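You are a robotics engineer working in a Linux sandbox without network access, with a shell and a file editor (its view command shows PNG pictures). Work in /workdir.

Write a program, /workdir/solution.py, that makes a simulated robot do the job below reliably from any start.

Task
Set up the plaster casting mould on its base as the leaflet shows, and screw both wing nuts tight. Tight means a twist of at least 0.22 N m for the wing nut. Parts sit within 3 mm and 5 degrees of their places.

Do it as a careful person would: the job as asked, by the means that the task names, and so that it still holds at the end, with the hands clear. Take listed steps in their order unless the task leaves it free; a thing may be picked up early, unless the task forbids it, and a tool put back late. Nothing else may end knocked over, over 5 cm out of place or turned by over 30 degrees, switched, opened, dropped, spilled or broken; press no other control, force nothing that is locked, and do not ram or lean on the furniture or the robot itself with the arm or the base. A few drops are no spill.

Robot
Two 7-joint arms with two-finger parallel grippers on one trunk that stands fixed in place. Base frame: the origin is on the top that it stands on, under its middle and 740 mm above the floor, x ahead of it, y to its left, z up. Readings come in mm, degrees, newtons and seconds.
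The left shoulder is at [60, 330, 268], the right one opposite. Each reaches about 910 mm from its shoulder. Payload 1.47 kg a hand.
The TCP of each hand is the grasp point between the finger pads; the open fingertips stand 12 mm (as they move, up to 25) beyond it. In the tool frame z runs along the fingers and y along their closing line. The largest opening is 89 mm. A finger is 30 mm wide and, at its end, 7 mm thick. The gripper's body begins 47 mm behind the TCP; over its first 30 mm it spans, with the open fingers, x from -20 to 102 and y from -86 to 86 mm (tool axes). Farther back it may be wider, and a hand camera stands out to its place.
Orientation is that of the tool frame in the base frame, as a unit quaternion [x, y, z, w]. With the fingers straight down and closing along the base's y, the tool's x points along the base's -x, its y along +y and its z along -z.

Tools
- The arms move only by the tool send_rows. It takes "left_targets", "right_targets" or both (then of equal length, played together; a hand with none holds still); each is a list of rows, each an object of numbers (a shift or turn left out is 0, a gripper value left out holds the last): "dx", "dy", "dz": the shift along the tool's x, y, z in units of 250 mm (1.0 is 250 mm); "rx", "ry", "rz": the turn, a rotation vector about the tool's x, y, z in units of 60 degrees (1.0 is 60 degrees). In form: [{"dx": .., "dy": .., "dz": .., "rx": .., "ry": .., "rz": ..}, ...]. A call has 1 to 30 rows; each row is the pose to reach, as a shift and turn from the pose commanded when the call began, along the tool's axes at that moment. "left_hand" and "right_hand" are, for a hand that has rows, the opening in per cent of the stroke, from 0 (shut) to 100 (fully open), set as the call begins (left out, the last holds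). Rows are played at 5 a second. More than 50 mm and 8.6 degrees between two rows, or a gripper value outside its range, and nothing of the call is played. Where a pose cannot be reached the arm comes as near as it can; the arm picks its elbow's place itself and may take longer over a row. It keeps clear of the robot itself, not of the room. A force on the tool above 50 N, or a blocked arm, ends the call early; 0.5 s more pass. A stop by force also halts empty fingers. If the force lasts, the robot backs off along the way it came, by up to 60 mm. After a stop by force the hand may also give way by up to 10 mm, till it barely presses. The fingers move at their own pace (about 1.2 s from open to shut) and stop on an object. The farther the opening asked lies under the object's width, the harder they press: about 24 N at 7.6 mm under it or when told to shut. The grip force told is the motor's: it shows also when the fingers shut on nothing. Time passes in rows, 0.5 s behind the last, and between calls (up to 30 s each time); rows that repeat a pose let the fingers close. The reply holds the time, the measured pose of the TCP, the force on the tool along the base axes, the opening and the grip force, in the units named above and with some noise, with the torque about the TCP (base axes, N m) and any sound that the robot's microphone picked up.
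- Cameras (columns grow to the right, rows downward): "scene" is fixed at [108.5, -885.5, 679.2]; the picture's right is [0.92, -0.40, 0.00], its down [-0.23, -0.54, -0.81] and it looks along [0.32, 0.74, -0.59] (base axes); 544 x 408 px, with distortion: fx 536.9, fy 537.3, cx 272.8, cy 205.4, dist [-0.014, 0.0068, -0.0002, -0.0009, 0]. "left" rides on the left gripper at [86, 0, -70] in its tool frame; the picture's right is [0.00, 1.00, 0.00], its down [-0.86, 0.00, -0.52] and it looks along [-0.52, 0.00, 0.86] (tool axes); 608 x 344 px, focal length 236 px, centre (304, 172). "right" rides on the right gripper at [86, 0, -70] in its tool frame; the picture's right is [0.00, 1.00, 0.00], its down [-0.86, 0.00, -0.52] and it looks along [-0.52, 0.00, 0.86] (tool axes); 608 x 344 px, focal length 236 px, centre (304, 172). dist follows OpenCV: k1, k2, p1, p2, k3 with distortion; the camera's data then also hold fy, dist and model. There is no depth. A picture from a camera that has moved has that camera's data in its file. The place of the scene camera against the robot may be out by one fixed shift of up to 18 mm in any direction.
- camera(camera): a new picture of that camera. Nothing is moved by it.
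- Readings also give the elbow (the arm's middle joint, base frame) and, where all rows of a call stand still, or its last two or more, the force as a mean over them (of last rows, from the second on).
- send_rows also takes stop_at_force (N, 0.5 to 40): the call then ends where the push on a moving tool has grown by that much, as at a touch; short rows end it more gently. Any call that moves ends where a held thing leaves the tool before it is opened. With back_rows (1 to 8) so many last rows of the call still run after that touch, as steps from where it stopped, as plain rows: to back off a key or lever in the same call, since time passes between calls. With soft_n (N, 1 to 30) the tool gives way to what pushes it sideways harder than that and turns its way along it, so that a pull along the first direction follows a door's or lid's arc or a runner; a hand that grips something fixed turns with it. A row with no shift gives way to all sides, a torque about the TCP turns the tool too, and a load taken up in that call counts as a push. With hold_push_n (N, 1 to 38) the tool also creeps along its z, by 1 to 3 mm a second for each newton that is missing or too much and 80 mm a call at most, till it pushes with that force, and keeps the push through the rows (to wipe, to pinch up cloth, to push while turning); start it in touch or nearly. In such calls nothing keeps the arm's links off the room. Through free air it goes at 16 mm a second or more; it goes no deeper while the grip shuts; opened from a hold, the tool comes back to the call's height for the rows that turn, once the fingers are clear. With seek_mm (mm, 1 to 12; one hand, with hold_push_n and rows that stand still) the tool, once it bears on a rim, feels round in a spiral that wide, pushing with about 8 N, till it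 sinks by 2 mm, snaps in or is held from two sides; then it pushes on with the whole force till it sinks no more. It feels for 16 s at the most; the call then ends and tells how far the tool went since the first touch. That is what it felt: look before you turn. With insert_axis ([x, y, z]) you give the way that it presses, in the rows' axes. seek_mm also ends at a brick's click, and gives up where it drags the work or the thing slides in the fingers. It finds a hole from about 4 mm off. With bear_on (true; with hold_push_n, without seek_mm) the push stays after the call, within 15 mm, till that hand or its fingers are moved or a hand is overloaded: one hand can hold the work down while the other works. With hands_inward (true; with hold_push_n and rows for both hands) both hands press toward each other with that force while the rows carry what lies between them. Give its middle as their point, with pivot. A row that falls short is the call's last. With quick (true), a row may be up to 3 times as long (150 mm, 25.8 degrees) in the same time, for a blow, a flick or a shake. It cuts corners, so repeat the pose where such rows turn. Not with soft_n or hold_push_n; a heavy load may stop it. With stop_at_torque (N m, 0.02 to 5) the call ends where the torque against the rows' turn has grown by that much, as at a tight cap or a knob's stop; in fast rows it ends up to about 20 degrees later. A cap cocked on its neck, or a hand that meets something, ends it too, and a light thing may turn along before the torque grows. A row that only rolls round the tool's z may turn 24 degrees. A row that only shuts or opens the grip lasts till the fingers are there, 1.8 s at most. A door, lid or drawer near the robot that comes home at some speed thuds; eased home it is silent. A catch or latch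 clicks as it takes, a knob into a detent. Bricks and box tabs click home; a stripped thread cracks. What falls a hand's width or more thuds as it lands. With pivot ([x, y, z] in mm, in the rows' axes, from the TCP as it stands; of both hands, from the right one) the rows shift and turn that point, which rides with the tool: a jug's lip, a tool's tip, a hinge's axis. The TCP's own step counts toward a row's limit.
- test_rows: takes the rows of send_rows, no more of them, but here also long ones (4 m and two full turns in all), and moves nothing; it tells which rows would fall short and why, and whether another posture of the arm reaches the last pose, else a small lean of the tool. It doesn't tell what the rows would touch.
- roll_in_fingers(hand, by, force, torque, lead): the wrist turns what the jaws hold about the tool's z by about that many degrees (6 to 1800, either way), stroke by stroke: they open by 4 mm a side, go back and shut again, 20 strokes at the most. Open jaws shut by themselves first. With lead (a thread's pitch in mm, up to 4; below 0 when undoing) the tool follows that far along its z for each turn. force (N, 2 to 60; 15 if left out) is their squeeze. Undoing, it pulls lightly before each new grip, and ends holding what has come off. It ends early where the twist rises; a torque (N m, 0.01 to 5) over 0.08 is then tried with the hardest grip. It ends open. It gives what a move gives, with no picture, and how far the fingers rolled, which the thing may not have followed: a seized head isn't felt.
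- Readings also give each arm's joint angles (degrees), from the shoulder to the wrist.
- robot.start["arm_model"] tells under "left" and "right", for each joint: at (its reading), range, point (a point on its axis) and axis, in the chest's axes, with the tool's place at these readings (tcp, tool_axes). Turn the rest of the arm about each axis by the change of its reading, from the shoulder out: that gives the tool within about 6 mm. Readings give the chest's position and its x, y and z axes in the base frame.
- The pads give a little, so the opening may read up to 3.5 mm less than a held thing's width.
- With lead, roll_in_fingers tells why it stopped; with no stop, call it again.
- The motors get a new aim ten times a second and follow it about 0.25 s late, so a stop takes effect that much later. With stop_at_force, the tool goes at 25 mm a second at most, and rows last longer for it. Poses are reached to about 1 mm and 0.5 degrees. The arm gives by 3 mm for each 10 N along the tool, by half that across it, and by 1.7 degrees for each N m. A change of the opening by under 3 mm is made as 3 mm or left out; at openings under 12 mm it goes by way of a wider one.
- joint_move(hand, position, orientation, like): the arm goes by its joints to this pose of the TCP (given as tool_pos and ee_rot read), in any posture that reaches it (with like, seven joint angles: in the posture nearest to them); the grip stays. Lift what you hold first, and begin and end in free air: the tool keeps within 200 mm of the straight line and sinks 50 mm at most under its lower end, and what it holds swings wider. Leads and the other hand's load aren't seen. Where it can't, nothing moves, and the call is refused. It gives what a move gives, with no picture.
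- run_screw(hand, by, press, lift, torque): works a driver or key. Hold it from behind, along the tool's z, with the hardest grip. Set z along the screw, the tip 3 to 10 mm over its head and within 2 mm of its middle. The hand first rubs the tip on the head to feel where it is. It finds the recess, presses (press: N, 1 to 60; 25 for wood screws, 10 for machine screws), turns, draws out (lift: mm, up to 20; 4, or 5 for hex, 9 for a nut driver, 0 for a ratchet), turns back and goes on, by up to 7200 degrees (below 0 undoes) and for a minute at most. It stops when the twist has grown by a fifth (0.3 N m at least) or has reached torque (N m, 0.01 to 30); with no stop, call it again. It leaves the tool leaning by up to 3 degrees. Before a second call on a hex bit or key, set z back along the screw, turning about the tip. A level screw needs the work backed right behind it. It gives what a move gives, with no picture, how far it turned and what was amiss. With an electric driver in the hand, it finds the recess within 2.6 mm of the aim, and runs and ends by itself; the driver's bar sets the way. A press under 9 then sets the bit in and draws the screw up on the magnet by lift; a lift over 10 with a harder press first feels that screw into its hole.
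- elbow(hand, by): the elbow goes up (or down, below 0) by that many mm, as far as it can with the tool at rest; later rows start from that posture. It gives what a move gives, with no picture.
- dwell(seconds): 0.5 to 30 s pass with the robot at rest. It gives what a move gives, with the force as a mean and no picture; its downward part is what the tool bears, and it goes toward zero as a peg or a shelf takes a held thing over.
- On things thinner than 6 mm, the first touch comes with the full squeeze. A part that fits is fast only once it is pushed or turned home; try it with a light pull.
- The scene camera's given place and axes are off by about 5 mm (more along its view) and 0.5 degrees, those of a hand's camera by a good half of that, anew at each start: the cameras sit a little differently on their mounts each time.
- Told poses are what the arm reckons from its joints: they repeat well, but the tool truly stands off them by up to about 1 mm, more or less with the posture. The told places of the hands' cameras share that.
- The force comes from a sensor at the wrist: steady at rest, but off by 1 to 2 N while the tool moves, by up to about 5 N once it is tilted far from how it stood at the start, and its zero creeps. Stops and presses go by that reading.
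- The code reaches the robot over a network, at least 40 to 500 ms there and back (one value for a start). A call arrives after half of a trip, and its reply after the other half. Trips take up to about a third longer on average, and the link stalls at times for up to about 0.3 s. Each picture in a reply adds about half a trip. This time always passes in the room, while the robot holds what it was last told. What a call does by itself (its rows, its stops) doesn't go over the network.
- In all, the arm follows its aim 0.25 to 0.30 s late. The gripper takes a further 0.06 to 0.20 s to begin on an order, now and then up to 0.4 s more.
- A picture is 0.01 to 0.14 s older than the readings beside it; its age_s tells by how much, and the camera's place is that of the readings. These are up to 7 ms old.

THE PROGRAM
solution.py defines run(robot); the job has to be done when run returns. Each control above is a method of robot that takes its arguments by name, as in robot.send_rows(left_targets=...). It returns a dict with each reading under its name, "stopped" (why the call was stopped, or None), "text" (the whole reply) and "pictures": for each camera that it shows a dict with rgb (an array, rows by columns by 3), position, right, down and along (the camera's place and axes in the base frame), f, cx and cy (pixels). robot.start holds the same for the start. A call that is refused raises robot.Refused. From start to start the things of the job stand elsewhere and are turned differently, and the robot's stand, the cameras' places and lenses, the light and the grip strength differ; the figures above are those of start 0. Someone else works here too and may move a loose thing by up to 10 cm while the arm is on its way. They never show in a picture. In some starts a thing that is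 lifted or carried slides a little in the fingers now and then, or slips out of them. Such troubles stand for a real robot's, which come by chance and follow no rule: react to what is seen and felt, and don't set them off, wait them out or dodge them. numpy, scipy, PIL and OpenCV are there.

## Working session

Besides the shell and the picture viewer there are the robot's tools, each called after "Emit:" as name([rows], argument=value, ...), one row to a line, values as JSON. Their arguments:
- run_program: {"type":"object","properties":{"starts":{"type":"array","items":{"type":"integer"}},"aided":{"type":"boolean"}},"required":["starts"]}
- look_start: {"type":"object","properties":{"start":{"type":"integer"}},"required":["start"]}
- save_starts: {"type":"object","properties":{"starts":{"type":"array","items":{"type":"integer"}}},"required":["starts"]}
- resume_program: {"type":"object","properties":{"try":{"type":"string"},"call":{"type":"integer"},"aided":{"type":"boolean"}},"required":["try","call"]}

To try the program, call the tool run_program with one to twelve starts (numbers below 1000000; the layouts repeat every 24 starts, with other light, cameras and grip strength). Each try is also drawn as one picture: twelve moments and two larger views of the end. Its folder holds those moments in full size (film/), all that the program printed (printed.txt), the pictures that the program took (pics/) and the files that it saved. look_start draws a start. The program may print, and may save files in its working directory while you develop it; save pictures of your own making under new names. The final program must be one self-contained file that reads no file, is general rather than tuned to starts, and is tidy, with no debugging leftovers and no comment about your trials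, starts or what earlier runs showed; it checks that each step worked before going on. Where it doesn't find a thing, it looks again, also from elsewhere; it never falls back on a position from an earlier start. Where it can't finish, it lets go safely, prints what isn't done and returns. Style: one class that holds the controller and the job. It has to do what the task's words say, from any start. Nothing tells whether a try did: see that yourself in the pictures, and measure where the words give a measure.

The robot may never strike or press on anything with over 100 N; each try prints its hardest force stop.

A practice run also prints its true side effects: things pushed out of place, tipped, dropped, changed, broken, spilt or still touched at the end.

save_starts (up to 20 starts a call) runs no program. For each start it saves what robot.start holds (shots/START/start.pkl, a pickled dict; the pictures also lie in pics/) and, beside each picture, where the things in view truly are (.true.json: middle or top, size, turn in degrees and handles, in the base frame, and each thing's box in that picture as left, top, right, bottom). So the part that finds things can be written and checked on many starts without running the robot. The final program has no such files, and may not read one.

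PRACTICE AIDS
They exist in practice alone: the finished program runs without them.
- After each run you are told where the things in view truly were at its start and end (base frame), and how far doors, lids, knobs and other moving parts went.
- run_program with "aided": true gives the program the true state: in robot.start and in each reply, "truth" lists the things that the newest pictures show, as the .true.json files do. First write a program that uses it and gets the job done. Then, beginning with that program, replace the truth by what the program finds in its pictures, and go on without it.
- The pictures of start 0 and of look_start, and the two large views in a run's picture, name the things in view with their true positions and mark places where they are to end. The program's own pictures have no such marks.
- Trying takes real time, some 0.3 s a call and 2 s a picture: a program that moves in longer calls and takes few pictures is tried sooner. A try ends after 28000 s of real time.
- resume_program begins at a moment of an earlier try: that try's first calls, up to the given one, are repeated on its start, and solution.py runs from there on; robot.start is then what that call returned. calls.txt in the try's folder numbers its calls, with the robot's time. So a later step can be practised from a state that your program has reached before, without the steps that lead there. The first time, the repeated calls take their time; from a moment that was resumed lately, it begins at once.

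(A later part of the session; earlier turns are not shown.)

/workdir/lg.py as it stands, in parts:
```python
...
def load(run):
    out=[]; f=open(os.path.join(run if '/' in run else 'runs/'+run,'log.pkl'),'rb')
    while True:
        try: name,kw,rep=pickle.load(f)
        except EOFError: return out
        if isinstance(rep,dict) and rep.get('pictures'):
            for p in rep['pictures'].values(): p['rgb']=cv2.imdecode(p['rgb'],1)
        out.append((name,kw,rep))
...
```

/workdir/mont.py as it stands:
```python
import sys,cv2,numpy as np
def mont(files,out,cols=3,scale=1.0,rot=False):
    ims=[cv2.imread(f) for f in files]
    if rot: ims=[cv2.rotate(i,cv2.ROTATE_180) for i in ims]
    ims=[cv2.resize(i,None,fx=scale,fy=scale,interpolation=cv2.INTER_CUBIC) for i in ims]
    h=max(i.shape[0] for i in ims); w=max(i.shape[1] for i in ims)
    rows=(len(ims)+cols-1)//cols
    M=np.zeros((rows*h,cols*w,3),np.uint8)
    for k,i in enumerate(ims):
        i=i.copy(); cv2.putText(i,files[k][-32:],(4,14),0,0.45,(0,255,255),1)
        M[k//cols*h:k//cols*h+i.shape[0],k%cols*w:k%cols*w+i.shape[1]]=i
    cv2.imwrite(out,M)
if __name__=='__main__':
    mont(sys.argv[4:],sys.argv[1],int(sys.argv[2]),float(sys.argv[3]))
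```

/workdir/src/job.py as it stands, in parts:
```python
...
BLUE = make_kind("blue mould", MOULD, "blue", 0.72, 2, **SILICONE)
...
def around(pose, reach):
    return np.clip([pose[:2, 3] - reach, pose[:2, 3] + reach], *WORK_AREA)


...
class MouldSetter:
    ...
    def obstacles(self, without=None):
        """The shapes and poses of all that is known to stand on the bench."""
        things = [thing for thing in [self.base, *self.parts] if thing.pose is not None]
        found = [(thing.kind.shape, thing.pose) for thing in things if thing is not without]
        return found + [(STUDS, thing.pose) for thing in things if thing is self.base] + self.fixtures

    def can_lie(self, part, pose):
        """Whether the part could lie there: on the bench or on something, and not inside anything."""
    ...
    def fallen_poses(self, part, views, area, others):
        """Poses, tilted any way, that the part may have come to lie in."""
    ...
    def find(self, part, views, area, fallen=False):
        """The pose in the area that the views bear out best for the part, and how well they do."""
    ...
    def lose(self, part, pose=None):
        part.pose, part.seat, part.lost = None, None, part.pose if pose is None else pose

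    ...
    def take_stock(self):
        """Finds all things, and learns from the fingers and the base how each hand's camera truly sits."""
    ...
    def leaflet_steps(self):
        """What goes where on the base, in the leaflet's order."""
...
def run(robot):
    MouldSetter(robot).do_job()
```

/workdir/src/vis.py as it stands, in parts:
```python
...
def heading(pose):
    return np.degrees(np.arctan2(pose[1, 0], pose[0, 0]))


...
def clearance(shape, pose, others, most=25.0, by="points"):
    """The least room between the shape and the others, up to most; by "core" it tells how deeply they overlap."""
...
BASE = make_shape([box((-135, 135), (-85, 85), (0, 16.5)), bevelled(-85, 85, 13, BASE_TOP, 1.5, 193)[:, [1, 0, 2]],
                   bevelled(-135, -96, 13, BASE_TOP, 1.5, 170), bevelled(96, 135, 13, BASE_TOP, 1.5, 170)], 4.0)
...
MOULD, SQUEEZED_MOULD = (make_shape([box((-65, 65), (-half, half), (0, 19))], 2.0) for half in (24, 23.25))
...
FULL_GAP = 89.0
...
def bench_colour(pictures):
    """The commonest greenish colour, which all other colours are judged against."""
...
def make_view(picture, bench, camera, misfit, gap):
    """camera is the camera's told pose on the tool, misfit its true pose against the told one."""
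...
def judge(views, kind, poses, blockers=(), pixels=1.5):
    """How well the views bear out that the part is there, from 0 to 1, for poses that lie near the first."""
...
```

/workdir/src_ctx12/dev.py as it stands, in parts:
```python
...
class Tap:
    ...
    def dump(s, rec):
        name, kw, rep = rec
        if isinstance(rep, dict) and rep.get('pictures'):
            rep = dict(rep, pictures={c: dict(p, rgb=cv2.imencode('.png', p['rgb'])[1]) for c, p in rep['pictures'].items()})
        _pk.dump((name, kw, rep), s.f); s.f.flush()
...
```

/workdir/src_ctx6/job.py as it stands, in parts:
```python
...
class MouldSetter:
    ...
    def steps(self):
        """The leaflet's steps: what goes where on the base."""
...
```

Emit:
run_program(starts=[7301,15842,23419,38750,41233,56087,62964,70518,84391,91776,120405,333338], aided=false)

```text
start 7301: the program ran to its end; ended at 2625 s after 1202 calls; force stops 0; side effects: none; picture: runs/048_start7301/film.png
truly, at the start (base frame, mm): mould base middle [235.0, -200.0, 44.0], turned -88.0 degrees; pink bead mould middle [363.0, -12.0, 10.0], turned -6.0 degrees; blue dentil mould middle [129.0, 84.0, 10.0], turned 176.0 degrees; long board middle [417.0, -215.0, 31.0], turned -90.0 degrees; long board middle [457.0, -215.0, 31.0], turned -90.0 degrees; long board middle [497.0, -215.0, 31.0], turned -90.0 degrees; end board middle [280.0, -404.0, 28.0], turned 0.0 degrees; clamp block middle [390.0, -363.0, 27.0], turned 96.0 degrees; end board middle [280.0, -446.0, 28.0], turned 0.0 degrees; clamp block middle [461.0, -434.0, 27.0], turned 93.0 degrees; wing nut middle [489.0, -59.0, 8.0], turned 47.0 degrees; wing nut middle [372.0, -112.0, 8.0], turned -156.0 degrees; mould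 leaflet middle [627.0, -222.0, 133.0], turned -90.0 degrees
truly, at the end (base frame, mm): mould base middle [235.0, -200.0, 44.0], turned -88.0 degrees; pink bead mould middle [206.0, -201.0, 28.0], turned 92.0 degrees; blue dentil mould middle [276.0, -195.0, 31.0], turned 92.0 degrees; long board middle [235.0, -201.0, 38.0], turned -88.0 degrees; long board middle [177.0, -202.0, 38.0], turned -88.0 degrees; long board middle [457.0, 91.0, 25.0], turned -89.0 degrees; end board middle [280.0, -404.0, 28.0], turned 0.0 degrees; clamp block middle [390.0, -363.0, 27.0], turned 96.0 degrees; end board middle [280.0, -446.0, 28.0], turned 0.0 degrees; clamp block middle [461.0, -434.0, 27.0], turned 93.0 degrees; wing nut middle [489.0, -59.0, 8.0], turned 47.0 degrees; wing nut middle [372.0, -112.0, 8.0], turned -156.0 degrees; cover plate middle [447.0, 437.0, 10.0], turned -90.0 degrees; dimmer knob middle [320.0, 244.0, 7.0], turned -90.0 degrees; dimmer knob middle [320.0, 190.0, 7.0], turned -90.0 degrees; switch leaflet middle [624.0, 440.0, 133.0], turned -90.0 degrees
Setback: the blue mould slipped out of the fingers
Setback: the blue mould doesn't go into its place
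Setback: the blue mould doesn't go into its place
Setback: the blue mould doesn't seem to sit in its place
Setback: the blue mould is not to be seen
Setback: the blue mould is not to be seen
Setback: the blue mould is not to be seen
Setback: the blue mould is not to be seen
Setback: the long board doesn't go into its place
Setback: the long board slipped out of the fingers
Setback: the long board doesn't go into its place
Setback: the long board doesn't go into its place
Setback: the long board doesn't go into its place
Setback: the long board doesn't go into its place
Setback: the long board doesn't go into its place
Setback: the long board doesn't go into its place
Setback: the long board doesn't go into its place
Setback: the long board doesn't go into its place
Setback: the long board doesn't go into its place
Setback: the long board doesn't go into its place
Not set or not tight: long board, end board, end board, clamp, clamp, wing nut, wing nut

start 15842: the program ran to its end; ended at 1100 s after 542 calls; force stops 0; side effects: none; picture: runs/048_start15842/film.png
truly, at the start (base frame, mm): mould base middle [239.0, -112.0, 44.0], turned -88.0 degrees; pink bead mould middle [234.0, 81.0, 10.0], turned -7.0 degrees; blue dentil mould middle [376.0, 188.0, 10.0], turned -27.0 degrees; long board middle [417.0, -115.0, 31.0], turned -90.0 degrees; long board middle [457.0, -115.0, 31.0], turned -90.0 degrees; long board middle [497.0, -115.0, 31.0], turned -90.0 degrees; end board middle [280.0, -304.0, 28.0], turned 0.0 degrees; clamp block middle [407.0, -257.0, 27.0], turned 99.0 degrees; end board middle [280.0, -346.0, 28.0], turned 0.0 degrees; clamp block middle [409.0, -348.0, 27.0], turned -13.0 degrees; wing nut middle [397.0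, 90.0, 8.0], turned -115.0 degrees; wing nut middle [480.0, 38.0, 8.0], turned -23.0 degrees; mould leaflet middle [626.0, -124.0, 133.0], turned -90.0 degrees
truly, at the end (base frame, mm): mould base middle [239.0, -112.0, 44.0], turned -89.0 degrees; pink bead mould middle [211.0, -112.0, 28.0], turned 91.0 degrees; blue dentil mould middle [268.0, -110.0, 28.0], turned -89.0 degrees; long board middle [239.0, -112.0, 38.0], turned -89.0 degrees; long board middle [297.0, -111.0, 38.0], turned 91.0 degrees; long board middle [181.0, -113.0, 38.0], turned 91.0 degrees; end board middle [241.0, -182.0, 40.0], turned 1.0 degrees; clamp block middle [242.0, -208.0, 45.0], turned 91.0 degrees; end board middle [238.0, -41.0, 40.0], turned 1.0 degrees; clamp block middle [238.0, -15.0, 45.0], turned -89.0 degrees; wing nut middle [236.0, 0.0, 82.0], turned 106.0 degrees; wing nut middle [241.0, -224.0, 82.0], turned 105.0 degrees; dimmer knob middle [320.0, 290.0, 7.0], turned -90.0 degrees; dimmer knob middle [260.0, 290.0, 7.0], turned -90.0 degrees; switch leaflet middle [624.0, 540.0, 133.0], turned -90.0 degrees
A wing nut is tight, at 0.43 N m.
A wing nut is tight, at 0.31 N m.
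The mould is set up and both wing nuts are tight.

start 23419: the program ran to its end; ended at 981 s after 519 calls; force stops 0; side effects: none; picture: runs/048_start23419/film.png
truly, at the start (base frame, mm): mould base middle [247.0, -122.0, 44.0], turned -75.0 degrees; pink bead mould middle [293.0, 113.0, 10.0], turned -17.0 degrees; blue dentil mould middle [55.0, 140.0, 10.0], turned -119.0 degrees; long board middle [417.0, -115.0, 31.0], turned -90.0 degrees; long board middle [457.0, -115.0, 31.0], turned -90.0 degrees; long board middle [497.0, -115.0, 31.0], turned -90.0 degrees; end board middle [280.0, -304.0, 28.0], turned 0.0 degrees; clamp block middle [295.0, -393.0, 27.0], turned -12.0 degrees; end board middle [280.0, -346.0, 28.0], turned 0.0 degrees; clamp block middle [411.0, -367.0, 27.0], turned -151.0 degrees; wing nut middle [418.0, 257.0, 8.0], turned 169.0 degrees; wing nut middle [484.0, 121.0, 8.0], turned 16.0 degrees; mould leaflet middle [624.0, -115.0, 133.0], turned -90.0 degrees
truly, at the end (base frame, mm): mould base middle [248.0, -123.0, 44.0], turned -76.0 degrees; pink bead mould middle [220.0, -130.0, 28.0], turned 105.0 degrees; blue dentil mould middle [276.0, -115.0, 28.0], turned 105.0 degrees; long board middle [248.0, -122.0, 38.0], turned -75.0 degrees; long board middle [304.0, -108.0, 38.0], turned 105.0 degrees; long board middle [192.0, -137.0, 38.0], turned 105.0 degrees; end board middle [266.0, -190.0, 40.0], turned 14.0 degrees; clamp block middle [223.0, -29.0, 45.0], turned -75.0 degrees; end board middle [230.0, -54.0, 40.0], turned -166.0 degrees; clamp block middle [272.0, -216.0, 45.0], turned 104.0 degrees; wing nut middle [220.0, -14.0, 82.0], turned -57.0 degrees; wing nut middle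 [276.0, -231.0, 82.0], turned 124.0 degrees; dimmer knob middle [320.0, 344.0, 7.0], turned -90.0 degrees; dimmer knob middle [260.0, 344.0, 7.0], turned -90.0 degrees; dimmer knob middle [320.0, 290.0, 7.0], turned -90.0 degrees; dimmer knob middle [260.0, 290.0, 7.0], turned -90.0 degrees
A wing nut is tight, at 0.32 N m.
A wing nut is tight, at 0.33 N m.
The mould is set up and both wing nuts are tight.

start 38750: the program ran to its end; ended at 1268 s after 623 calls; force stops 0; side effects: none; picture: runs/048_start38750/film.png
truly, at the start (base frame, mm): mould base middle [294.0, -255.0, 44.0], turned -92.0 degrees; pink bead mould middle [278.0, -50.0, 10.0], turned 6.0 degrees; long board middle [417.0, -265.0, 31.0], turned -90.0 degrees; long board middle [457.0, -265.0, 31.0], turned -90.0 degrees; long board middle [497.0, -265.0, 31.0], turned -90.0 degrees; end board middle [280.0, -454.0, 28.0], turned 0.0 degrees; clamp block middle [411.0, -453.0, 27.0], turned 21.0 degrees; end board middle [280.0, -496.0, 28.0], turned 0.0 degrees; clamp block middle [471.0, -523.0, 27.0], turned -129.0 degrees; wing nut middle [411.0, -47.0, 8.0], turned 162.0 degrees; mould leaflet middle [624.0, -265.0, 133.0], turned -90.0 degrees; dimmer knob middle [320.0, 140.0, 7.0], turned -90.0 degrees; dimmer knob middle [320.0, 194.0, 7.0], turned -90.0 degrees
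truly, at the end (base frame, mm): mould base middle [293.0, -253.0, 44.0], turned -92.0 degrees; pink bead mould middle [264.0, -252.0, 28.0], turned -92.0 degrees; blue dentil mould middle [322.0, -254.0, 28.0], turned -92.0 degrees; long board middle [293.0, -254.0, 38.0], turned 88.0 degrees; long board middle [351.0, -256.0, 38.0], turned 88.0 degrees; long board middle [235.0, -252.0, 38.0], turned -92.0 degrees; end board middle [291.0, -324.0, 40.0], turned -2.0 degrees; clamp block middle [290.0, -349.0, 45.0], turned 88.0 degrees; end board middle [295.0, -183.0, 40.0], turned 178.0 degrees; clamp block middle [297.0, -157.0, 45.0], turned -93.0 degrees; wing nut middle [298.0, -141.0, 82.0], turned 163.0 degrees; wing nut middle [289.0, -365.0, 82.0], turned 106.0 degrees; grid frame middle [363.0, 394.0, 4.0], turned -90.0 degrees; cover plate middle [447.0, 387.0, 10.0], turned -90.0 degrees; dimmer module middle [359.0, 602.0, 22.0], turned -90.0 degrees; dimmer module middle [225.0, 602.0, 22.0], turned -90.0 degrees
A wing nut is tight, at 0.32 N m.
Setback: the grip on the wing nut failed
Setback: no grip on the wing nut is within reach
Setback: no grip on the wing nut is within reach
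A wing nut is tight, at 0.33 N m.
The mould is set up and both wing nuts are tight.

start 41233: the program ran to its end; ended at 1009 s after 535 calls; force stops 0; side effects: none; picture: runs/048_start41233/film.png
truly, at the start (base frame, mm): mould base middle [209.0, -118.0, 44.0], turned 14.0 degrees; pink bead mould middle [404.0, 217.0, 10.0], turned -93.0 degrees; blue dentil mould middle [116.0, 83.0, 10.0], turned -173.0 degrees; long board middle [417.0, -115.0, 31.0], turned -90.0 degrees; long board middle [457.0, -115.0, 31.0], turned -90.0 degrees; long board middle [497.0, -115.0, 31.0], turned -90.0 degrees; end board middle [280.0, -304.0, 28.0], turned 0.0 degrees; clamp block middle [345.0, -404.0, 27.0], turned 148.0 degrees; end board middle [280.0, -346.0, 28.0], turned 0.0 degrees; clamp block middle [519.0, -378.0, 27.0], turned -121.0 degrees; wing nut middle [445.0, 72.0, 8.0], turned -58.0 degrees; wing nut middle [387.0, 34.0, 8.0], turned 163.0 degrees; mould leaflet middle [624.0, -115.0, 133.0], turned -90.0 degrees
truly, at the end (base frame, mm): mould base middle [215.0, -116.0, 44.0], turned 14.0 degrees; pink bead mould middle [208.0, -88.0, 28.0], turned -166.0 degrees; blue dentil mould middle [222.0, -144.0, 28.0], turned 14.0 degrees; long board middle [216.0, -116.0, 38.0], turned -166.0 degrees; long board middle [201.0, -60.0, 38.0], turned 14.0 degrees; long board middle [230.0, -173.0, 38.0], turned -166.0 degrees; end board middle [147.0, -133.0, 40.0], turned 104.0 degrees; clamp block middle [309.0, -92.0, 45.0], turned -166.0 degrees; end board middle [284.0, -99.0, 40.0], turned -76.0 degrees; clamp block middle [121.0, -139.0, 45.0], turned 14.0 degrees; wing nut middle [324.0, -89.0, 82.0], turned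 -25.0 degrees; wing nut middle [106.0, -143.0, 82.0], turned 150.0 degrees; dimmer knob middle [320.0, 344.0, 7.0], turned -90.0 degrees; dimmer knob middle [320.0, 290.0, 7.0], turned -90.0 degrees; grid frame middle [363.0, 544.0, 4.0], turned -90.0 degrees; cover plate middle [447.0, 537.0, 10.0], turned -90.0 degrees
A wing nut is tight, at 0.37 N m.
A wing nut is tight, at 0.31 N m.
The mould is set up and both wing nuts are tight.

start 56087: the program ran to its end; ended at 1129 s after 569 calls; force stops 0; side effects: none; picture: runs/048_start56087/film.png
truly, at the start (base frame, mm): mould base middle [246.0, -102.0, 44.0], turned 164.0 degrees; blue dentil mould middle [438.0, 236.0, 10.0], turned 176.0 degrees; long board middle [417.0, -115.0, 31.0], turned -90.0 degrees; long board middle [457.0, -115.0, 31.0], turned -90.0 degrees; long board middle [497.0, -115.0, 31.0], turned -90.0 degrees; end board middle [280.0, -304.0, 28.0], turned 0.0 degrees; clamp block middle [481.0, -283.0, 27.0], turned 94.0 degrees; end board middle [280.0, -346.0, 28.0], turned 0.0 degrees; clamp block middle [461.0, -368.0, 27.0], turned 106.0 degrees; wing nut middle [482.0, 109.0, 8.0], turned -86.0 degrees; wing nut middle [426.0, 76.0, 8.0], turned -12.0 degrees; mould leaflet middle [625.0, -108.0, 133.0], turned -90.0 degrees
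truly, at the end (base frame, mm): mould base middle [245.0, -103.0, 44.0], turned 163.0 degrees; pink bead mould middle [237.0, -132.0, 28.0], turned -17.0 degrees; blue dentil mould middle [253.0, -76.0, 28.0], turned 163.0 degrees; long board middle [261.0, -47.0, 38.0], turned -17.0 degrees; long board middle [228.0, -159.0, 38.0], turned -17.0 degrees; long board middle [244.0, -103.0, 38.0], turned 163.0 degrees; end board middle [312.0, -123.0, 40.0], turned -107.0 degrees; clamp block middle [337.0, -131.0, 45.0], turned 164.0 degrees; end board middle [177.0, -82.0, 40.0], turned 73.0 degrees; clamp block middle [152.0, -76.0, 45.0], turned -17.0 degrees; wing nut middle [138.0, -71.0, 82.0], turned 121.0 degrees; wing nut middle [352.0, -135.0, 82.0], turned -120.0 degrees; dimmer knob middle [320.0, 344.0, 7.0], turned -90.0 degrees; dimmer knob middle [320.0, 290.0, 7.0], turned -90.0 degrees; dimmer knob middle [260.0, 290.0, 7.0], turned -90.0 degrees; grid frame middle [363.0, 544.0, 4.0], turned -90.0 degrees
A wing nut is tight, at 0.35 N m.
Setback: the wing nut is not where it was
A wing nut is tight, at 0.33 N m.
The mould is set up and both wing nuts are tight.

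start 62964: the program ran to its end; ended at 1145 s after 546 calls; force stops 0; side effects: none; picture: runs/048_start62964/film.png
truly, at the start (base frame, mm): mould base middle [238.0, -119.0, 44.0], turned -95.0 degrees; pink bead mould middle [278.0, 67.0, 10.0], turned -2.0 degrees; blue dentil mould middle [225.0, 188.0, 10.0], turned 167.0 degrees; long board middle [417.0, -115.0, 31.0], turned -90.0 degrees; long board middle [457.0, -115.0, 31.0], turned -90.0 degrees; long board middle [497.0, -115.0, 31.0], turned -90.0 degrees; end board middle [280.0, -304.0, 28.0], turned 0.0 degrees; clamp block middle [379.0, -397.0, 27.0], turned 124.0 degrees; end board middle [280.0, -346.0, 28.0], turned 0.0 degrees; clamp block middle [452.0, -249.0, 27.0], turned 163.0 degrees; wing nut middle [484.0, 117.0, 8.0], turned 160.0 degrees; wing nut middle [419.0, 33.0, 8.0], turned 124.0 degrees; mould leaflet middle [624.0, -115.0, 133.0], turned -90.0 degrees
truly, at the end (base frame, mm): mould base middle [239.0, -119.0, 44.0], turned -95.0 degrees; pink bead mould middle [210.0, -116.0, 28.0], turned -95.0 degrees; blue dentil mould middle [268.0, -121.0, 28.0], turned 85.0 degrees; long board middle [297.0, -124.0, 38.0], turned 85.0 degrees; long board middle [181.0, -113.0, 38.0], turned -95.0 degrees; long board middle [239.0, -118.0, 38.0], turned 85.0 degrees; end board middle [233.0, -188.0, 40.0], turned -5.0 degrees; clamp block middle [231.0, -215.0, 45.0], turned 85.0 degrees; end board middle [245.0, -48.0, 40.0], turned 175.0 degrees; clamp block middle [248.0, -22.0, 45.0], turned -96.0 degrees; wing nut middle [229.0, -230.0, 82.0], turned 103.0 degrees; switch leaflet middle [624.0, 540.0, 133.0], turned -90.0 degrees
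A wing nut is tight, at 0.32 N m.
A wing nut is tight, at 0.32 N m.
The mould is set up and both wing nuts are tight.

start 70518: the program ran to its end; ended at 1078 s after 533 calls; force stops 0; side effects: none; picture: runs/048_start70518/film.png
truly, at the start (base frame, mm): mould base middle [224.0, -51.0, 44.0], turned -22.0 degrees; pink bead mould middle [307.0, 238.0, 10.0], turned -2.0 degrees; blue dentil mould middle [175.0, 136.0, 10.0], turned -13.0 degrees; long board middle [417.0, -115.0, 31.0], turned -90.0 degrees; long board middle [457.0, -115.0, 31.0], turned -90.0 degrees; long board middle [497.0, -115.0, 31.0], turned -90.0 degrees; end board middle [280.0, -304.0, 28.0], turned 0.0 degrees; clamp block middle [445.0, -314.0, 27.0], turned 48.0 degrees; end board middle [280.0, -346.0, 28.0], turned 0.0 degrees; clamp block middle [192.0, -254.0, 27.0], turned 23.0 degrees; wing nut middle [473.0, 96.0, 8.0], turned -147.0 degrees; wing nut middle [344.0, -223.0, 8.0], turned 169.0 degrees; mould leaflet middle [621.0, -95.0, 133.0], turned -90.0 degrees
truly, at the end (base frame, mm): mould base middle [224.0, -51.0, 44.0], turned -23.0 degrees; pink bead mould middle [212.0, -77.0, 28.0], turned 157.0 degrees; blue dentil mould middle [235.0, -23.0, 28.0], turned 157.0 degrees; long board middle [202.0, -104.0, 38.0], turned 157.0 degrees; long board middle [246.0, 3.0, 38.0], turned 157.0 degrees; long board middle [224.0, -50.0, 38.0], turned -23.0 degrees; end board middle [289.0, -77.0, 40.0], turned 67.0 degrees; clamp block middle [314.0, -87.0, 45.0], turned 157.0 degrees; end board middle [159.0, -22.0, 40.0], turned 67.0 degrees; clamp block middle [136.0, -13.0, 45.0], turned -23.0 degrees; wing nut middle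 [121.0, -7.0, 82.0], turned 81.0 degrees; wing nut middle [327.0, -94.0, 82.0], turned 53.0 degrees; dimmer knob middle [320.0, 344.0, 7.0], turned -90.0 degrees; dimmer knob middle [260.0, 344.0, 7.0], turned -90.0 degrees; dimmer knob middle [320.0, 290.0, 7.0], turned -90.0 degrees; dimmer knob middle [260.0, 290.0, 7.0], turned -90.0 degrees
A wing nut is tight, at 0.35 N m.
A wing nut is tight, at 0.39 N m.
The mould is set up and both wing nuts are tight.

start 84391: the program ran to its end; ended at 1190 s after 585 calls; force stops 0; side effects: none; picture: runs/048_start84391/film.png
truly, at the start (base frame, mm): mould base middle [237.0, -166.0, 44.0], turned -87.0 degrees; pink bead mould middle [228.0, 21.0, 10.0], turned -3.0 degrees; blue dentil mould middle [179.0, 141.0, 10.0], turned -80.0 degrees; long board middle [417.0, -165.0, 31.0], turned -90.0 degrees; long board middle [457.0, -165.0, 31.0], turned -90.0 degrees; long board middle [497.0, -165.0, 31.0], turned -90.0 degrees; end board middle [280.0, -354.0, 28.0], turned 0.0 degrees; clamp block middle [423.0, -338.0, 27.0], turned 114.0 degrees; end board middle [280.0, -396.0, 28.0], turned 0.0 degrees; clamp block middle [478.0, -443.0, 27.0], turned 57.0 degrees; wing nut middle [370.0, -45.0, 8.0], turned -124.0 degrees; wing nut middle [383.0, 119.0, 8.0], turned 153.0 degrees; mould leaflet middle [618.0, -155.0, 133.0], turned -91.0 degrees
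truly, at the end (base frame, mm): mould base middle [237.0, -171.0, 44.0], turned -87.0 degrees; pink bead mould middle [209.0, -173.0, 28.0], turned -87.0 degrees; blue dentil mould middle [267.0, -169.0, 28.0], turned -87.0 degrees; long board middle [296.0, -168.0, 38.0], turned 93.0 degrees; long board middle [180.0, -174.0, 38.0], turned -86.0 degrees; long board middle [238.0, -171.0, 38.0], turned -87.0 degrees; end board middle [234.0, -100.0, 40.0], turned 3.0 degrees; clamp block middle [244.0, -267.0, 45.0], turned 93.0 degrees; end board middle [242.0, -241.0, 40.0], turned 3.0 degrees; clamp block middle [230.0, -77.0, 45.0], turned -89.0 degrees; wing nut middle [231.0, -60.0, 82.0], turned -111.0 degrees; wing nut middle [244.0, -283.0, 82.0], turned 53.0 degrees; grid frame middle [363.0, 494.0, 4.0], turned -90.0 degrees; cover plate middle [447.0, 487.0, 10.0], turned -90.0 degrees; switch leaflet middle [624.0, 490.0, 133.0], turned -90.0 degrees; dimmer module middle [359.0, 702.0, 22.0], turned -90.0 degrees
Setback: the wing nut slipped out of the fingers
A wing nut is tight, at 0.32 N m.
Setback: the grip on the wing nut failed
A wing nut is tight, at 0.29 N m.
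The mould is set up and both wing nuts are tight.

start 91776: the program ran to its end; ended at 1101 s after 539 calls; force stops 0; side effects: none; picture: runs/048_start91776/film.png
truly, at the start (base frame, mm): mould base middle [244.0, -127.0, 44.0], turned -79.0 degrees; pink bead mould middle [373.0, 98.0, 10.0], turned 2.0 degrees; blue dentil mould middle [120.0, 146.0, 10.0], turned -155.0 degrees; long board middle [417.0, -115.0, 31.0], turned -90.0 degrees; long board middle [457.0, -115.0, 31.0], turned -90.0 degrees; long board middle [497.0, -115.0, 31.0], turned -90.0 degrees; end board middle [280.0, -304.0, 28.0], turned 0.0 degrees; clamp block middle [469.0, -309.0, 27.0], turned -38.0 degrees; end board middle [280.0, -346.0, 28.0], turned 0.0 degrees; clamp block middle [443.0, -389.0, 27.0], turned -8.0 degrees; wing nut middle [448.0, 172.0, 8.0], turned 73.0 degrees; wing nut middle [522.0, 135.0, 8.0], turned 73.0 degrees; mould leaflet middle [623.0, -127.0, 133.0], turned -90.0 degrees
truly, at the end (base frame, mm): mould base middle [244.0, -127.0, 44.0], turned -79.0 degrees; pink bead mould middle [216.0, -132.0, 28.0], turned -79.0 degrees; blue dentil mould middle [273.0, -121.0, 28.0], turned 101.0 degrees; long board middle [244.0, -126.0, 38.0], turned -79.0 degrees; long board middle [187.0, -137.0, 38.0], turned 101.0 degrees; long board middle [301.0, -115.0, 38.0], turned -79.0 degrees; end board middle [258.0, -196.0, 40.0], turned 11.0 degrees; clamp block middle [263.0, -221.0, 45.0], turned 101.0 degrees; end board middle [230.0, -57.0, 40.0], turned -169.0 degrees; clamp block middle [226.0, -32.0, 45.0], turned -79.0 degrees; wing nut middle [265.0, -237.0, 82.0], turned -63.0 degrees; wing nut middle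 [223.0, -17.0, 82.0], turned -4.0 degrees; dimmer knob middle [260.0, 344.0, 7.0], turned -90.0 degrees; dimmer knob middle [320.0, 290.0, 7.0], turned -90.0 degrees; dimmer knob middle [260.0, 290.0, 7.0], turned -90.0 degrees; grid frame middle [363.0, 544.0, 4.0], turned -90.0 degrees
A wing nut is tight, at 0.33 N m.
A wing nut is tight, at 0.37 N m.
The mould is set up and both wing nuts are tight.

start 120405: the program ran to its end; ended at 1264 s after 587 calls; force stops 0; side effects: none; picture: runs/048_start120405/film.png
truly, at the start (base frame, mm): mould base middle [254.0, -193.0, 44.0], turned -92.0 degrees; pink bead mould middle [432.0, 125.0, 10.0], turned -30.0 degrees; long board middle [417.0, -215.0, 31.0], turned -90.0 degrees; long board middle [457.0, -215.0, 31.0], turned -90.0 degrees; long board middle [497.0, -215.0, 31.0], turned -90.0 degrees; end board middle [280.0, -404.0, 28.0], turned 0.0 degrees; clamp block middle [442.0, -424.0, 27.0], turned 131.0 degrees; end board middle [280.0, -446.0, 28.0], turned 0.0 degrees; clamp block middle [346.0, -498.0, 27.0], turned 141.0 degrees; wing nut middle [386.0, -64.0, 8.0], turned -55.0 degrees; wing nut middle [280.0, 10.0, 8.0], turned -109.0 degrees; mould leaflet middle [623.0, -227.0, 133.0], turned -91.0 degrees; dimmer knob middle [320.0, 190.0, 7.0], turned -90.0 degrees; dimmer knob middle [260.0, 190.0, 7.0], turned -90.0 degrees; dimmer knob middle [320.0, 244.0, 7.0], turned -90.0 degrees; dimmer knob middle [260.0, 244.0, 7.0], turned -90.0 degrees
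truly, at the end (base frame, mm): mould base middle [254.0, -192.0, 44.0], turned -93.0 degrees; pink bead mould middle [225.0, -191.0, 28.0], turned 87.0 degrees; blue dentil mould middle [283.0, -194.0, 28.0], turned 87.0 degrees; long board middle [255.0, -192.0, 38.0], turned -93.0 degrees; long board middle [197.0, -189.0, 38.0], turned -93.0 degrees; long board middle [313.0, -195.0, 38.0], turned -93.0 degrees; end board middle [251.0, -263.0, 40.0], turned -3.0 degrees; clamp block middle [260.0, -96.0, 45.0], turned -93.0 degrees; end board middle [259.0, -121.0, 40.0], turned 177.0 degrees; clamp block middle [250.0, -289.0, 45.0], turned 87.0 degrees; wing nut middle [248.0, -304.0, 82.0], turned 47.0 degrees; wing nut middle [260.0, -80.0, 82.0], turned -142.0 degrees; grid frame middle [363.0, 444.0, 4.0], turned -90.0 degrees; cover plate middle [447.0, 437.0, 10.0], turned -90.0 degrees; dimmer knob middle [320.0, 244.0, 7.0], turned -90.0 degrees; dimmer knob middle [260.0, 244.0, 7.0], turned -90.0 degrees
Setback: the long board doesn't go into its place
A wing nut is tight, at 0.30 N m.
A wing nut is tight, at 0.35 N m.
The mould is set up and both wing nuts are tight.

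start 333338: the program ran to its end; ended at 1038 s after 547 calls; force stops 0; side effects: none; picture: runs/048_start333338/film.png
truly, at the start (base frame, mm): mould base middle [239.0, -112.0, 44.0], turned -88.0 degrees; pink bead mould middle [234.0, 81.0, 10.0], turned -7.0 degrees; blue dentil mould middle [376.0, 188.0, 10.0], turned -27.0 degrees; long board middle [417.0, -115.0, 31.0], turned -90.0 degrees; long board middle [457.0, -115.0, 31.0], turned -90.0 degrees; long board middle [497.0, -115.0, 31.0], turned -90.0 degrees; end board middle [280.0, -304.0, 28.0], turned 0.0 degrees; clamp block middle [407.0, -257.0, 27.0], turned 99.0 degrees; end board middle [280.0, -346.0, 28.0], turned 0.0 degrees; clamp block middle [409.0, -348.0, 27.0], turned -13.0 degrees; wing nut middle [397.0, 90.0, 8.0], turned -115.0 degrees; wing nut middle [480.0, 38.0, 8.0], turned -23.0 degrees; mould leaflet middle [626.0, -124.0, 133.0], turned -90.0 degrees
truly, at the end (base frame, mm): mould base middle [239.0, -111.0, 44.0], turned -89.0 degrees; pink bead mould middle [210.0, -112.0, 28.0], turned -89.0 degrees; blue dentil mould middle [268.0, -111.0, 28.0], turned 91.0 degrees; long board middle [181.0, -113.0, 38.0], turned -89.0 degrees; long board middle [297.0, -109.0, 38.0], turned 91.0 degrees; long board middle [239.0, -111.0, 38.0], turned 91.0 degrees; end board middle [241.0, -182.0, 40.0], turned 2.0 degrees; clamp block middle [236.0, -15.0, 45.0], turned -89.0 degrees; end board middle [238.0, -40.0, 40.0], turned 2.0 degrees; clamp block middle [242.0, -207.0, 45.0], turned 92.0 degrees; wing nut middle [236.0, 1.0, 82.0], turned 170.0 degrees; wing nut middle [241.0, -223.0, 82.0], turned -134.0 degrees; dimmer knob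 middle [320.0, 344.0, 7.0], turned -90.0 degrees; dimmer knob middle [260.0, 344.0, 7.0], turned -90.0 degrees; dimmer knob middle [320.0, 290.0, 7.0], turned -90.0 degrees; dimmer knob middle [260.0, 290.0, 7.0], turned -90.0 degrees
Setback: the blue mould slipped out of the fingers
A wing nut is tight, at 0.36 N m.
A wing nut is tight, at 0.36 N m.
The mould is set up and both wing nuts are tight.
```

```bash
cd /workdir; R=runs/048_start7301; ls $R/pics | grep png | sed 's/_left.png/L/;s/_right.png/R/' | head -150 | tr '\n' ' '
```

```text
000L 000R 000_scene.png 004L 006L 009L 013R 015R 018R 021R 025R 028R 038L 042L 046L 053L 056L 067R 070R 072R 075R 077R 079R 084R 086R 095R 097R 1000R 1004R 1008R 1013R 1017R 1021R 1025R 102R 1039R 1041R 1048R 1050R 1054R 1058R 1062R 1066R 106R 1070R 1075R 1079R 1083R 1097R 1099R 1106R 1108R 1112R 1116R 111R 1120R 1124R 1128R 1132R 1136R 1141R 1155R 1157R 115R 1164R 1166R 1170R 1174R 1178R 1182R 1186R 1190R 1194R 1198R 120R 1213R 1215R 1222R 1224R 1228R 1232R 1236R 1240R 1244R 1248R 124R 1252R 1256R 128R 133R 137R 142R 146R 151R 155R 160R 164R 168R 173R 177R 193R 195R 203R 205R 210R 214R 218R 222R 227R 231R 235R 239R 244R 248R 252R 256R 261R 265R 269R 273R 278R 282R 298L 301L 308L 310L 317L 322R 324R 326R 328R 330R 332R 337L 339L 341L 344R 346R 348R 351R 353R 355R 357R 359R 361R 364R 366R 368R 370R 372R 
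```

```bash
cd /workdir; P=runs/048_start7301/pics; python mont.py /tmp/m.png 3 0.8 $P/056_left.png $P/067_right.png $P/086_right.png $P/095_right.png $P/097_right.png $P/115_right.png $P/195_right.png $P/205_right.png $P/301_left.png $P/310_left.png $P/317_left.png $P/322_right.png
```

```text
(no output)
```

View /tmp/m.png

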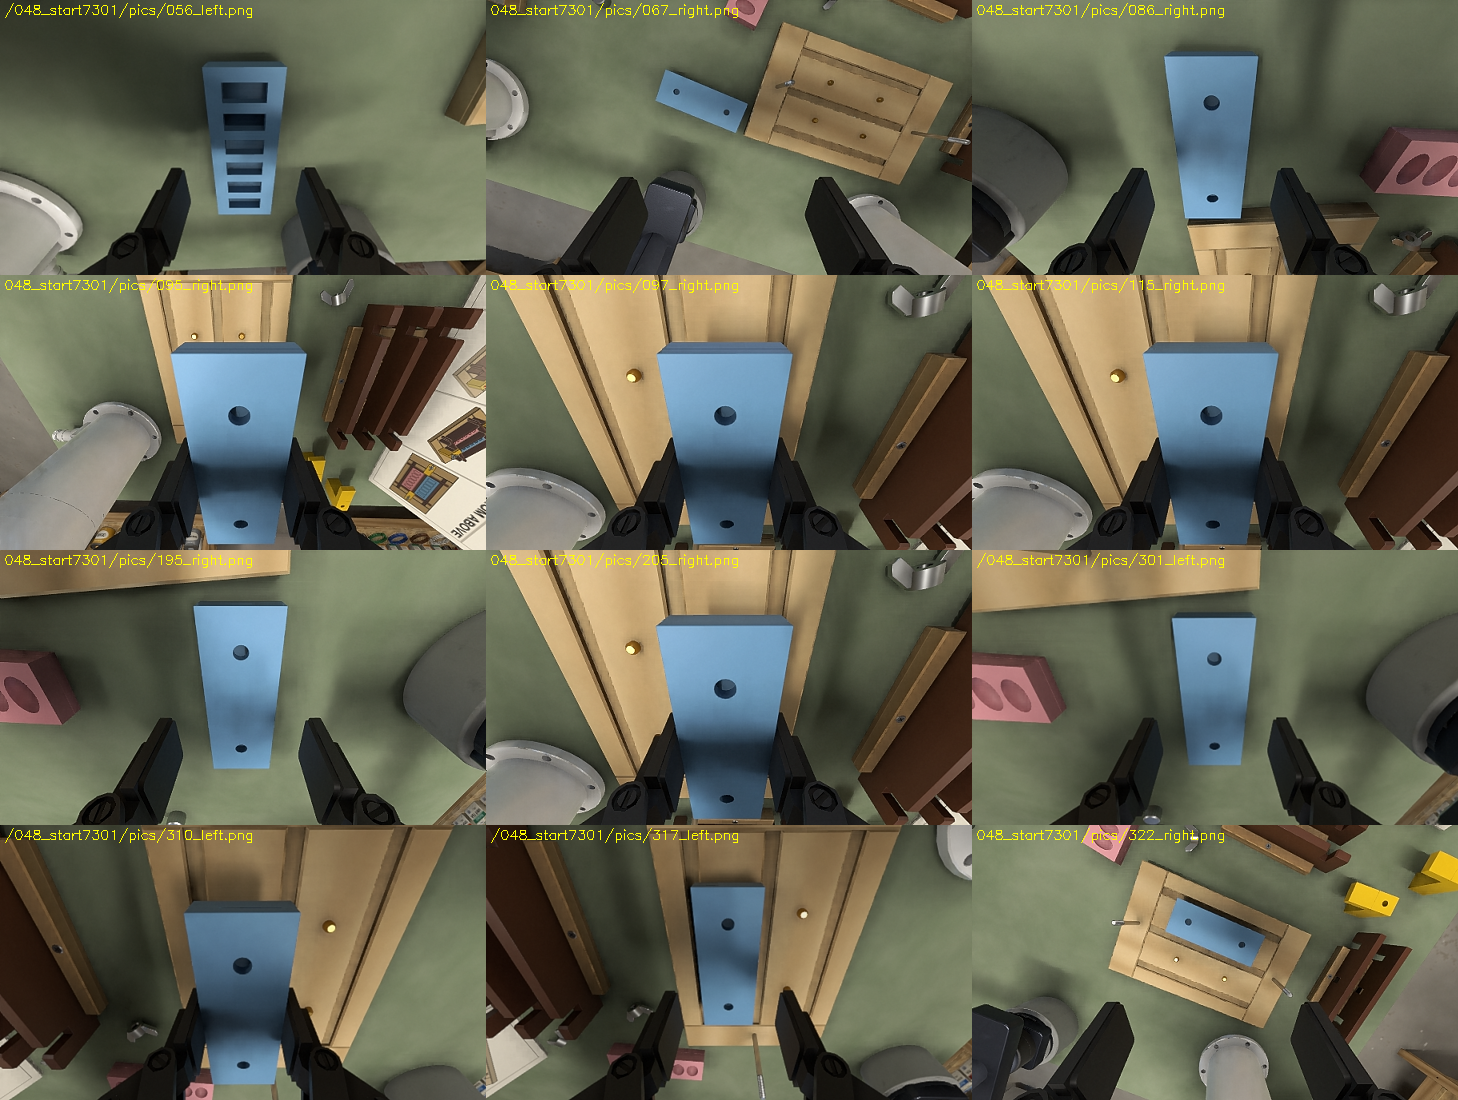

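Emit:
save_starts(starts=[7301,38750,120405,84391])

```text
shots/7301: start.pkl, pics/000_scene.true.json, pics/000_right.true.json, pics/000_left.true.json
shots/38750: start.pkl, pics/000_scene.true.json, pics/000_right.true.json, pics/000_left.true.json
shots/120405: start.pkl, pics/000_scene.true.json, pics/000_right.true.json, pics/000_left.true.json
shots/84391: start.pkl, pics/000_scene.true.json, pics/000_right.true.json, pics/000_left.true.json
```

```bash
cd /workdir; cat runs/048_start7301/pics/067_right.json | tr -d ' \n' | cut -c1-500; echo; cat mkstate.py; sed -n 48,60p runs/048_start7301/calls.txt | tr '\n' ';'; grep -n dwell runs/048_start7301/calls.txt | head -3
```

```text
{"position":[190.3,-24.5,319.7],"right":[0.3424,-0.9395,-0.0003],"down":[-0.9222,-0.3361,0.1915],"along":[-0.18,-0.0653,-0.9815],"f":236.1,"cx":304.0,"cy":172.0,"age_s":0.119}

"""mkstate.py RUN N: state saved at call N of that run, for resume_program; no N lists them"""
from lg import *
def states(run):
    f=open('runs/%s/states.pk'%run,'rb'); out={}
    while True:
        try: n,d=pickle.load(f); out.setdefault(n,d)
        except EOFError: return out
def restore(run,N,log=None):
    d=states(run)[N]; job,V=views_of(log or load(run),d['misfit'])
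    for p,(p.pose,p.seat,p.lost) in zip([job.base,*job.parts],d['parts']): pass
    job.misfit,job.bench,job.parked=d['misfit'],d['bench'],d['parked']; job.fixtures=[(globals()[a],b) for a,b in d['fixtures']]; job.overview=V[:6]
    job.steps=job.read_leaflet() if job.base.pose is not None else []
    return job,V
if __name__=='__main__':
    run=sys.argv[1]
    if len(sys.argv)<3: print(list(states(run))); sys.exit()
    from t48 import short
    N=int(sys.argv[2]); log=short('runs/'+run,60); job,V=restore(run,N,log)
    pickle.dump(dict(states(run)[N],start=log[0][2],overview=[{k:v for k,v in vars(v).items() if k!='maps'} for v in job.overview]),open('data/state_%s_%d.pk'%(run,N),'wb'))
48 138.6 s joint_move;49 142.3 s joint_move;50 142.6 s camera;51 148.5 s joint_move;52 148.9 s camera;53 155.1 s joint_move;54 155.4 s camera;55 157.8 s joint_move;56 158.2 s camera;57 160.4 s joint_move;58 160.8 s camera;59 162.6 s joint_move;60 162.9 s camera;47:47 135.7 s dwell
583:583 1424.2 s dwell
```

```bash
cd /workdir; cat > ur.py <<'EOF'
"""offline helper for runs without a log: job after take_stock, and views by picture number"""
import pickle, json, glob, os, sys, types
import numpy as np, cv2
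src=''.join(open(f'/workdir/src/{p}.py').read() for p in ('vis','arm','job'))
exec(compile(src,'sol','exec'),globals())
np.set_printoptions(precision=2,suppress=True,linewidth=200)
def pics(run):
    fs=[f for f in glob.glob(f'runs/{run}/pics/*.png') if not os.path.basename(f).startswith('000')]
    return {int(os.path.basename(f).split('_')[0]):f for f in sorted(fs,key=lambda f:int(os.path.basename(f).split('_')[0]))}
def pic(f):
    d=json.load(open(f[:-4]+'.json')); d['rgb']=cv2.imread(f)[...,::-1].copy(); return d,f[:-4].split('_')[-1]
class Off(MouldSetter):
    def view(s,n,gap=FULL_GAP):
        p,hand=pic(s.files[n])
        if hand not in s.bench: s.bench[hand]=bench_colour([p,s.robot.start['pictures'][hand]])
        v=make_view(p,s.bench[hand],s.camera[hand],s.misfit[hand],gap); v.hand=hand; v.n=n; return v
    def views(s,a,b,gap=FULL_GAP): return [s.view(n,gap) for n in s.files if a<=n<=b]
    def look_at(s,hand,*a,**k):
        n=s.queue[0]
        if hand not in s.files[n]: return []
        return [s.view(s.queue.pop(0))]
    def note(s,what,*a):
        if what=='find' and s.loud:
            part,poses,scores=a
            for i in np.argsort(scores)[::-1][:s.loud]: print('   ',part.kind.name,ps(poses[i]),'%.2f'%scores[i])
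def ps(T): return np.r_[T[:3,3],heading(T),np.degrees(np.arccos(np.clip(T[2,2],-1,1)))].round(1)
def stock(run):
    start=pickle.load(open('shots/%s/start.pkl'%run.split('start')[1],'rb'))
    job=Off(Record(start=start)); job.files=pics(run); job.queue=list(job.files); job.loud=0
    c='/tmp/stock_%s.pk'%run
    names={id(v):k for k,v in globals().items() if k.isupper() and isinstance(v,Record)}
    if not os.path.exists(c):
        job.take_stock()
        pickle.dump((job.misfit,job.bench,[p.pose for p in [job.base,*job.parts]],[(names[id(a)],b) for a,b in job.fixtures]),open(c,'wb'))
    job.misfit,job.bench,poses,fx=pickle.load(open(c,'rb'))
    for p,p.pose in zip([job.base,*job.parts],poses): pass
    job.fixtures=[(globals()[a],b) for a,b in fx]; job.overview=[job.view(n) for n in list(job.files)[:6]]
    job.steps=job.leaflet_steps(); return job
EOF
sed -i 's/for p,p.pose in zip/for p,(p.pose,) in zip/; s/job.parts\],poses): pass/job.parts],[(q,) for q in poses]): pass/' ur.py
cat > u1.py <<'EOF'
from ur import *
job=stock('048_start7301'); print(ps(job.base.pose)); blue=job.parts[1]
print(list(job.files)[60:130])
job.loud=6
seat=job.steps[0][2]; job.lose(blue,job.base.pose@seat); print('seat',ps(blue.lost))
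V=job.views(322,332); print(len(V))
pose,score=job.find(blue,V,around(blue.lost,170),True)
others=job.obstacles(blue)
for p in job.fallen_poses(blue,V,around(blue.lost,170),others): print(ps(p),job.can_lie(blue,p),judge(V,BLUE,[p],others), clearance(MOULD,p,[(BASE,job.base.pose)]))
EOF
time python u1.py
```

```text
[ 236.2 -199.1   -0.    92.2    0. ]
[269, 273, 278, 282, 298, 301, 308, 310, 317, 322, 324, 326, 328, 330, 332, 337, 339, 341, 344, 346, 348, 351, 353, 355, 357, 359, 361, 364, 366, 368, 370, 372, 374, 378, 380, 382, 385, 387, 389, 391, 394, 396, 398, 400, 402, 404, 407, 409, 411, 413, 415, 418, 421, 423, 426, 428, 430, 432, 434, 436, 438, 440, 443, 445, 447, 449, 451, 453, 455, 459]
seat [ 265.2 -198.    18.    92.2    0. ]
6
    blue mould [ 265.2 -198.    18.   -87.8    0. ] 0.56
    blue mould [ 265.2 -198.    18.    92.2    0. ] 0.56
[ 265.2 -198.    18.    92.2    0. ] True [0.56] 3.552713678800501e-15
[ 265.2 -198.    18.   -87.8    0. ] True [0.56] 3.552713678800501e-15
[ 267.2 -197.2   23.5   92.     0.4] False [0.89] 5.063194818185163
[ 267.2 -197.2   23.5   92.     0.3] False [0.89] 5.087918155439549
[ 267.2 -197.2   23.5   92.     0.4] False [0.89] 5.063194818185163
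[ 267.2 -197.2   23.5   92.     0.4] False [0.89] 5.061119067785896
[ 267.2 -197.2   23.5  -88.     0.3] False [0.89] 5.0779512734161045
[ 267.2 -197.2   23.5  -88.     0.4] False [0.89] 5.055093431466975
[ 267.2 -197.2   23.5   92.     0.4] False [0.89] 5.051811874771474
[ 267.2 -197.2   23.5  -88.     0.3] False [0.89] 5.075137941532304
real	0m59.265s
user	1m1.181s
sys	0m1.482s
```

```bash
cd /workdir; sed -i 's/read_leaflet/leaflet_steps/' mkstate.py; cat lg.py | head -50; ls runs | grep -E "^04[0-7]" | wc -l; ls runs/04[0-7]*/states.pk | wc -l; nproc
```

```text
import pickle,time,json,glob,sys,os
exec(open('src/vis.py').read()+open('src/arm.py').read()+open('src/job.py').read())
np.set_printoptions(precision=2,suppress=True,linewidth=200)
def load(run):
    out=[]; f=open(os.path.join(run if '/' in run else 'runs/'+run,'log.pkl'),'rb')
    while True:
        try: name,kw,rep=pickle.load(f)
        except EOFError: return out
        if isinstance(rep,dict) and rep.get('pictures'):
            for p in rep['pictures'].values(): p['rgb']=cv2.imdecode(p['rgb'],1)
        out.append((name,kw,rep))
class Fake:
    class Refused(Exception): pass
    def __init__(s,log): s.log=log; s.i=1; s.start=log[0][2]; s.n=0; s.truth=s.start.get('truth')
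    def __getattr__(s,name):
        def call(**kw):
            n,k,rep=s.log[s.i]; s.i+=1; s.n+=1
            assert n==name,(n,name,s.i)
            if isinstance(rep,str): raise s.Refused(rep)
            if name=='camera': s.truth=rep.get('truth')
            return rep
        return call
def views_of(log,misfit=None):
    job=MouldSetter(Fake(log)); out=[]; last=log[0][2]
    for i,(n,kw,rep) in enumerate(log):
        if n=='camera':
            h=kw['camera']
            if h not in job.bench: job.bench[h]=bench_colour([rep['pictures'][h],log[0][2]['pictures'][h]])
            v=make_view(rep['pictures'][h],job.bench[h],job.camera[h],(misfit or job.misfit)[h],last[h+'_finger_gap']); v.hand=h; v.truth=rep.get('truth'); v.i=i; v.n=sum(not isinstance(r[2],str) for r in log[1:i+1]); out.append(v)
        elif isinstance(rep,dict) and 'left_finger_gap' in rep: last=rep
    return job,out
def draw(view,items=(),scale=3,crop=True,pad=20,gamma=1.2,size=None,blockers=()):
    im=np.clip(255*(view.rgb[...,::-1]/255)**(1/gamma),0,255).astype(np.uint8)
    P=[]
    for shape,pose in items:
        p,a,o,*_=edges_in_view(view,shape,pose,blockers)
        P.append((project(view,carry(pose,p)),o))
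    lo=np.array([0,0]);hi=np.array(im.shape[1::-1])
    if crop and P:
        allp=np.vstack([p for p,o in P])
        if len(allp): lo=np.maximum(allp.min(0)-pad,0).astype(int); hi=np.minimum(allp.max(0)+pad,hi).astype(int)
    if size: scale=min(size[0]/(hi-lo)[0],size[1]/(hi-lo)[1])
    im=cv2.resize(im[lo[1]:hi[1],lo[0]:hi[0]],None,fx=scale,fy=scale,interpolation=cv2.INTER_CUBIC)
    for p,o in P:
        for q,k in zip(p,o):
            c=((q-lo+0.5)*scale-0.5); cv2.circle(im,(int(round(c[0])),int(round(c[1]))),1 if scale>2 else 0,(255,255,0) if k else (255,0,255),-1)
    if size:
        out=np.zeros((size[1],size[0],3),np.uint8); h,w=min(im.shape[0],size[1]),min(im.shape[1],size[0]); out[:h,:w]=im[:h,:w]; im=out
    return im
def tile(ims,cols,out='v/a.png',labels=None):
62
37
2
```

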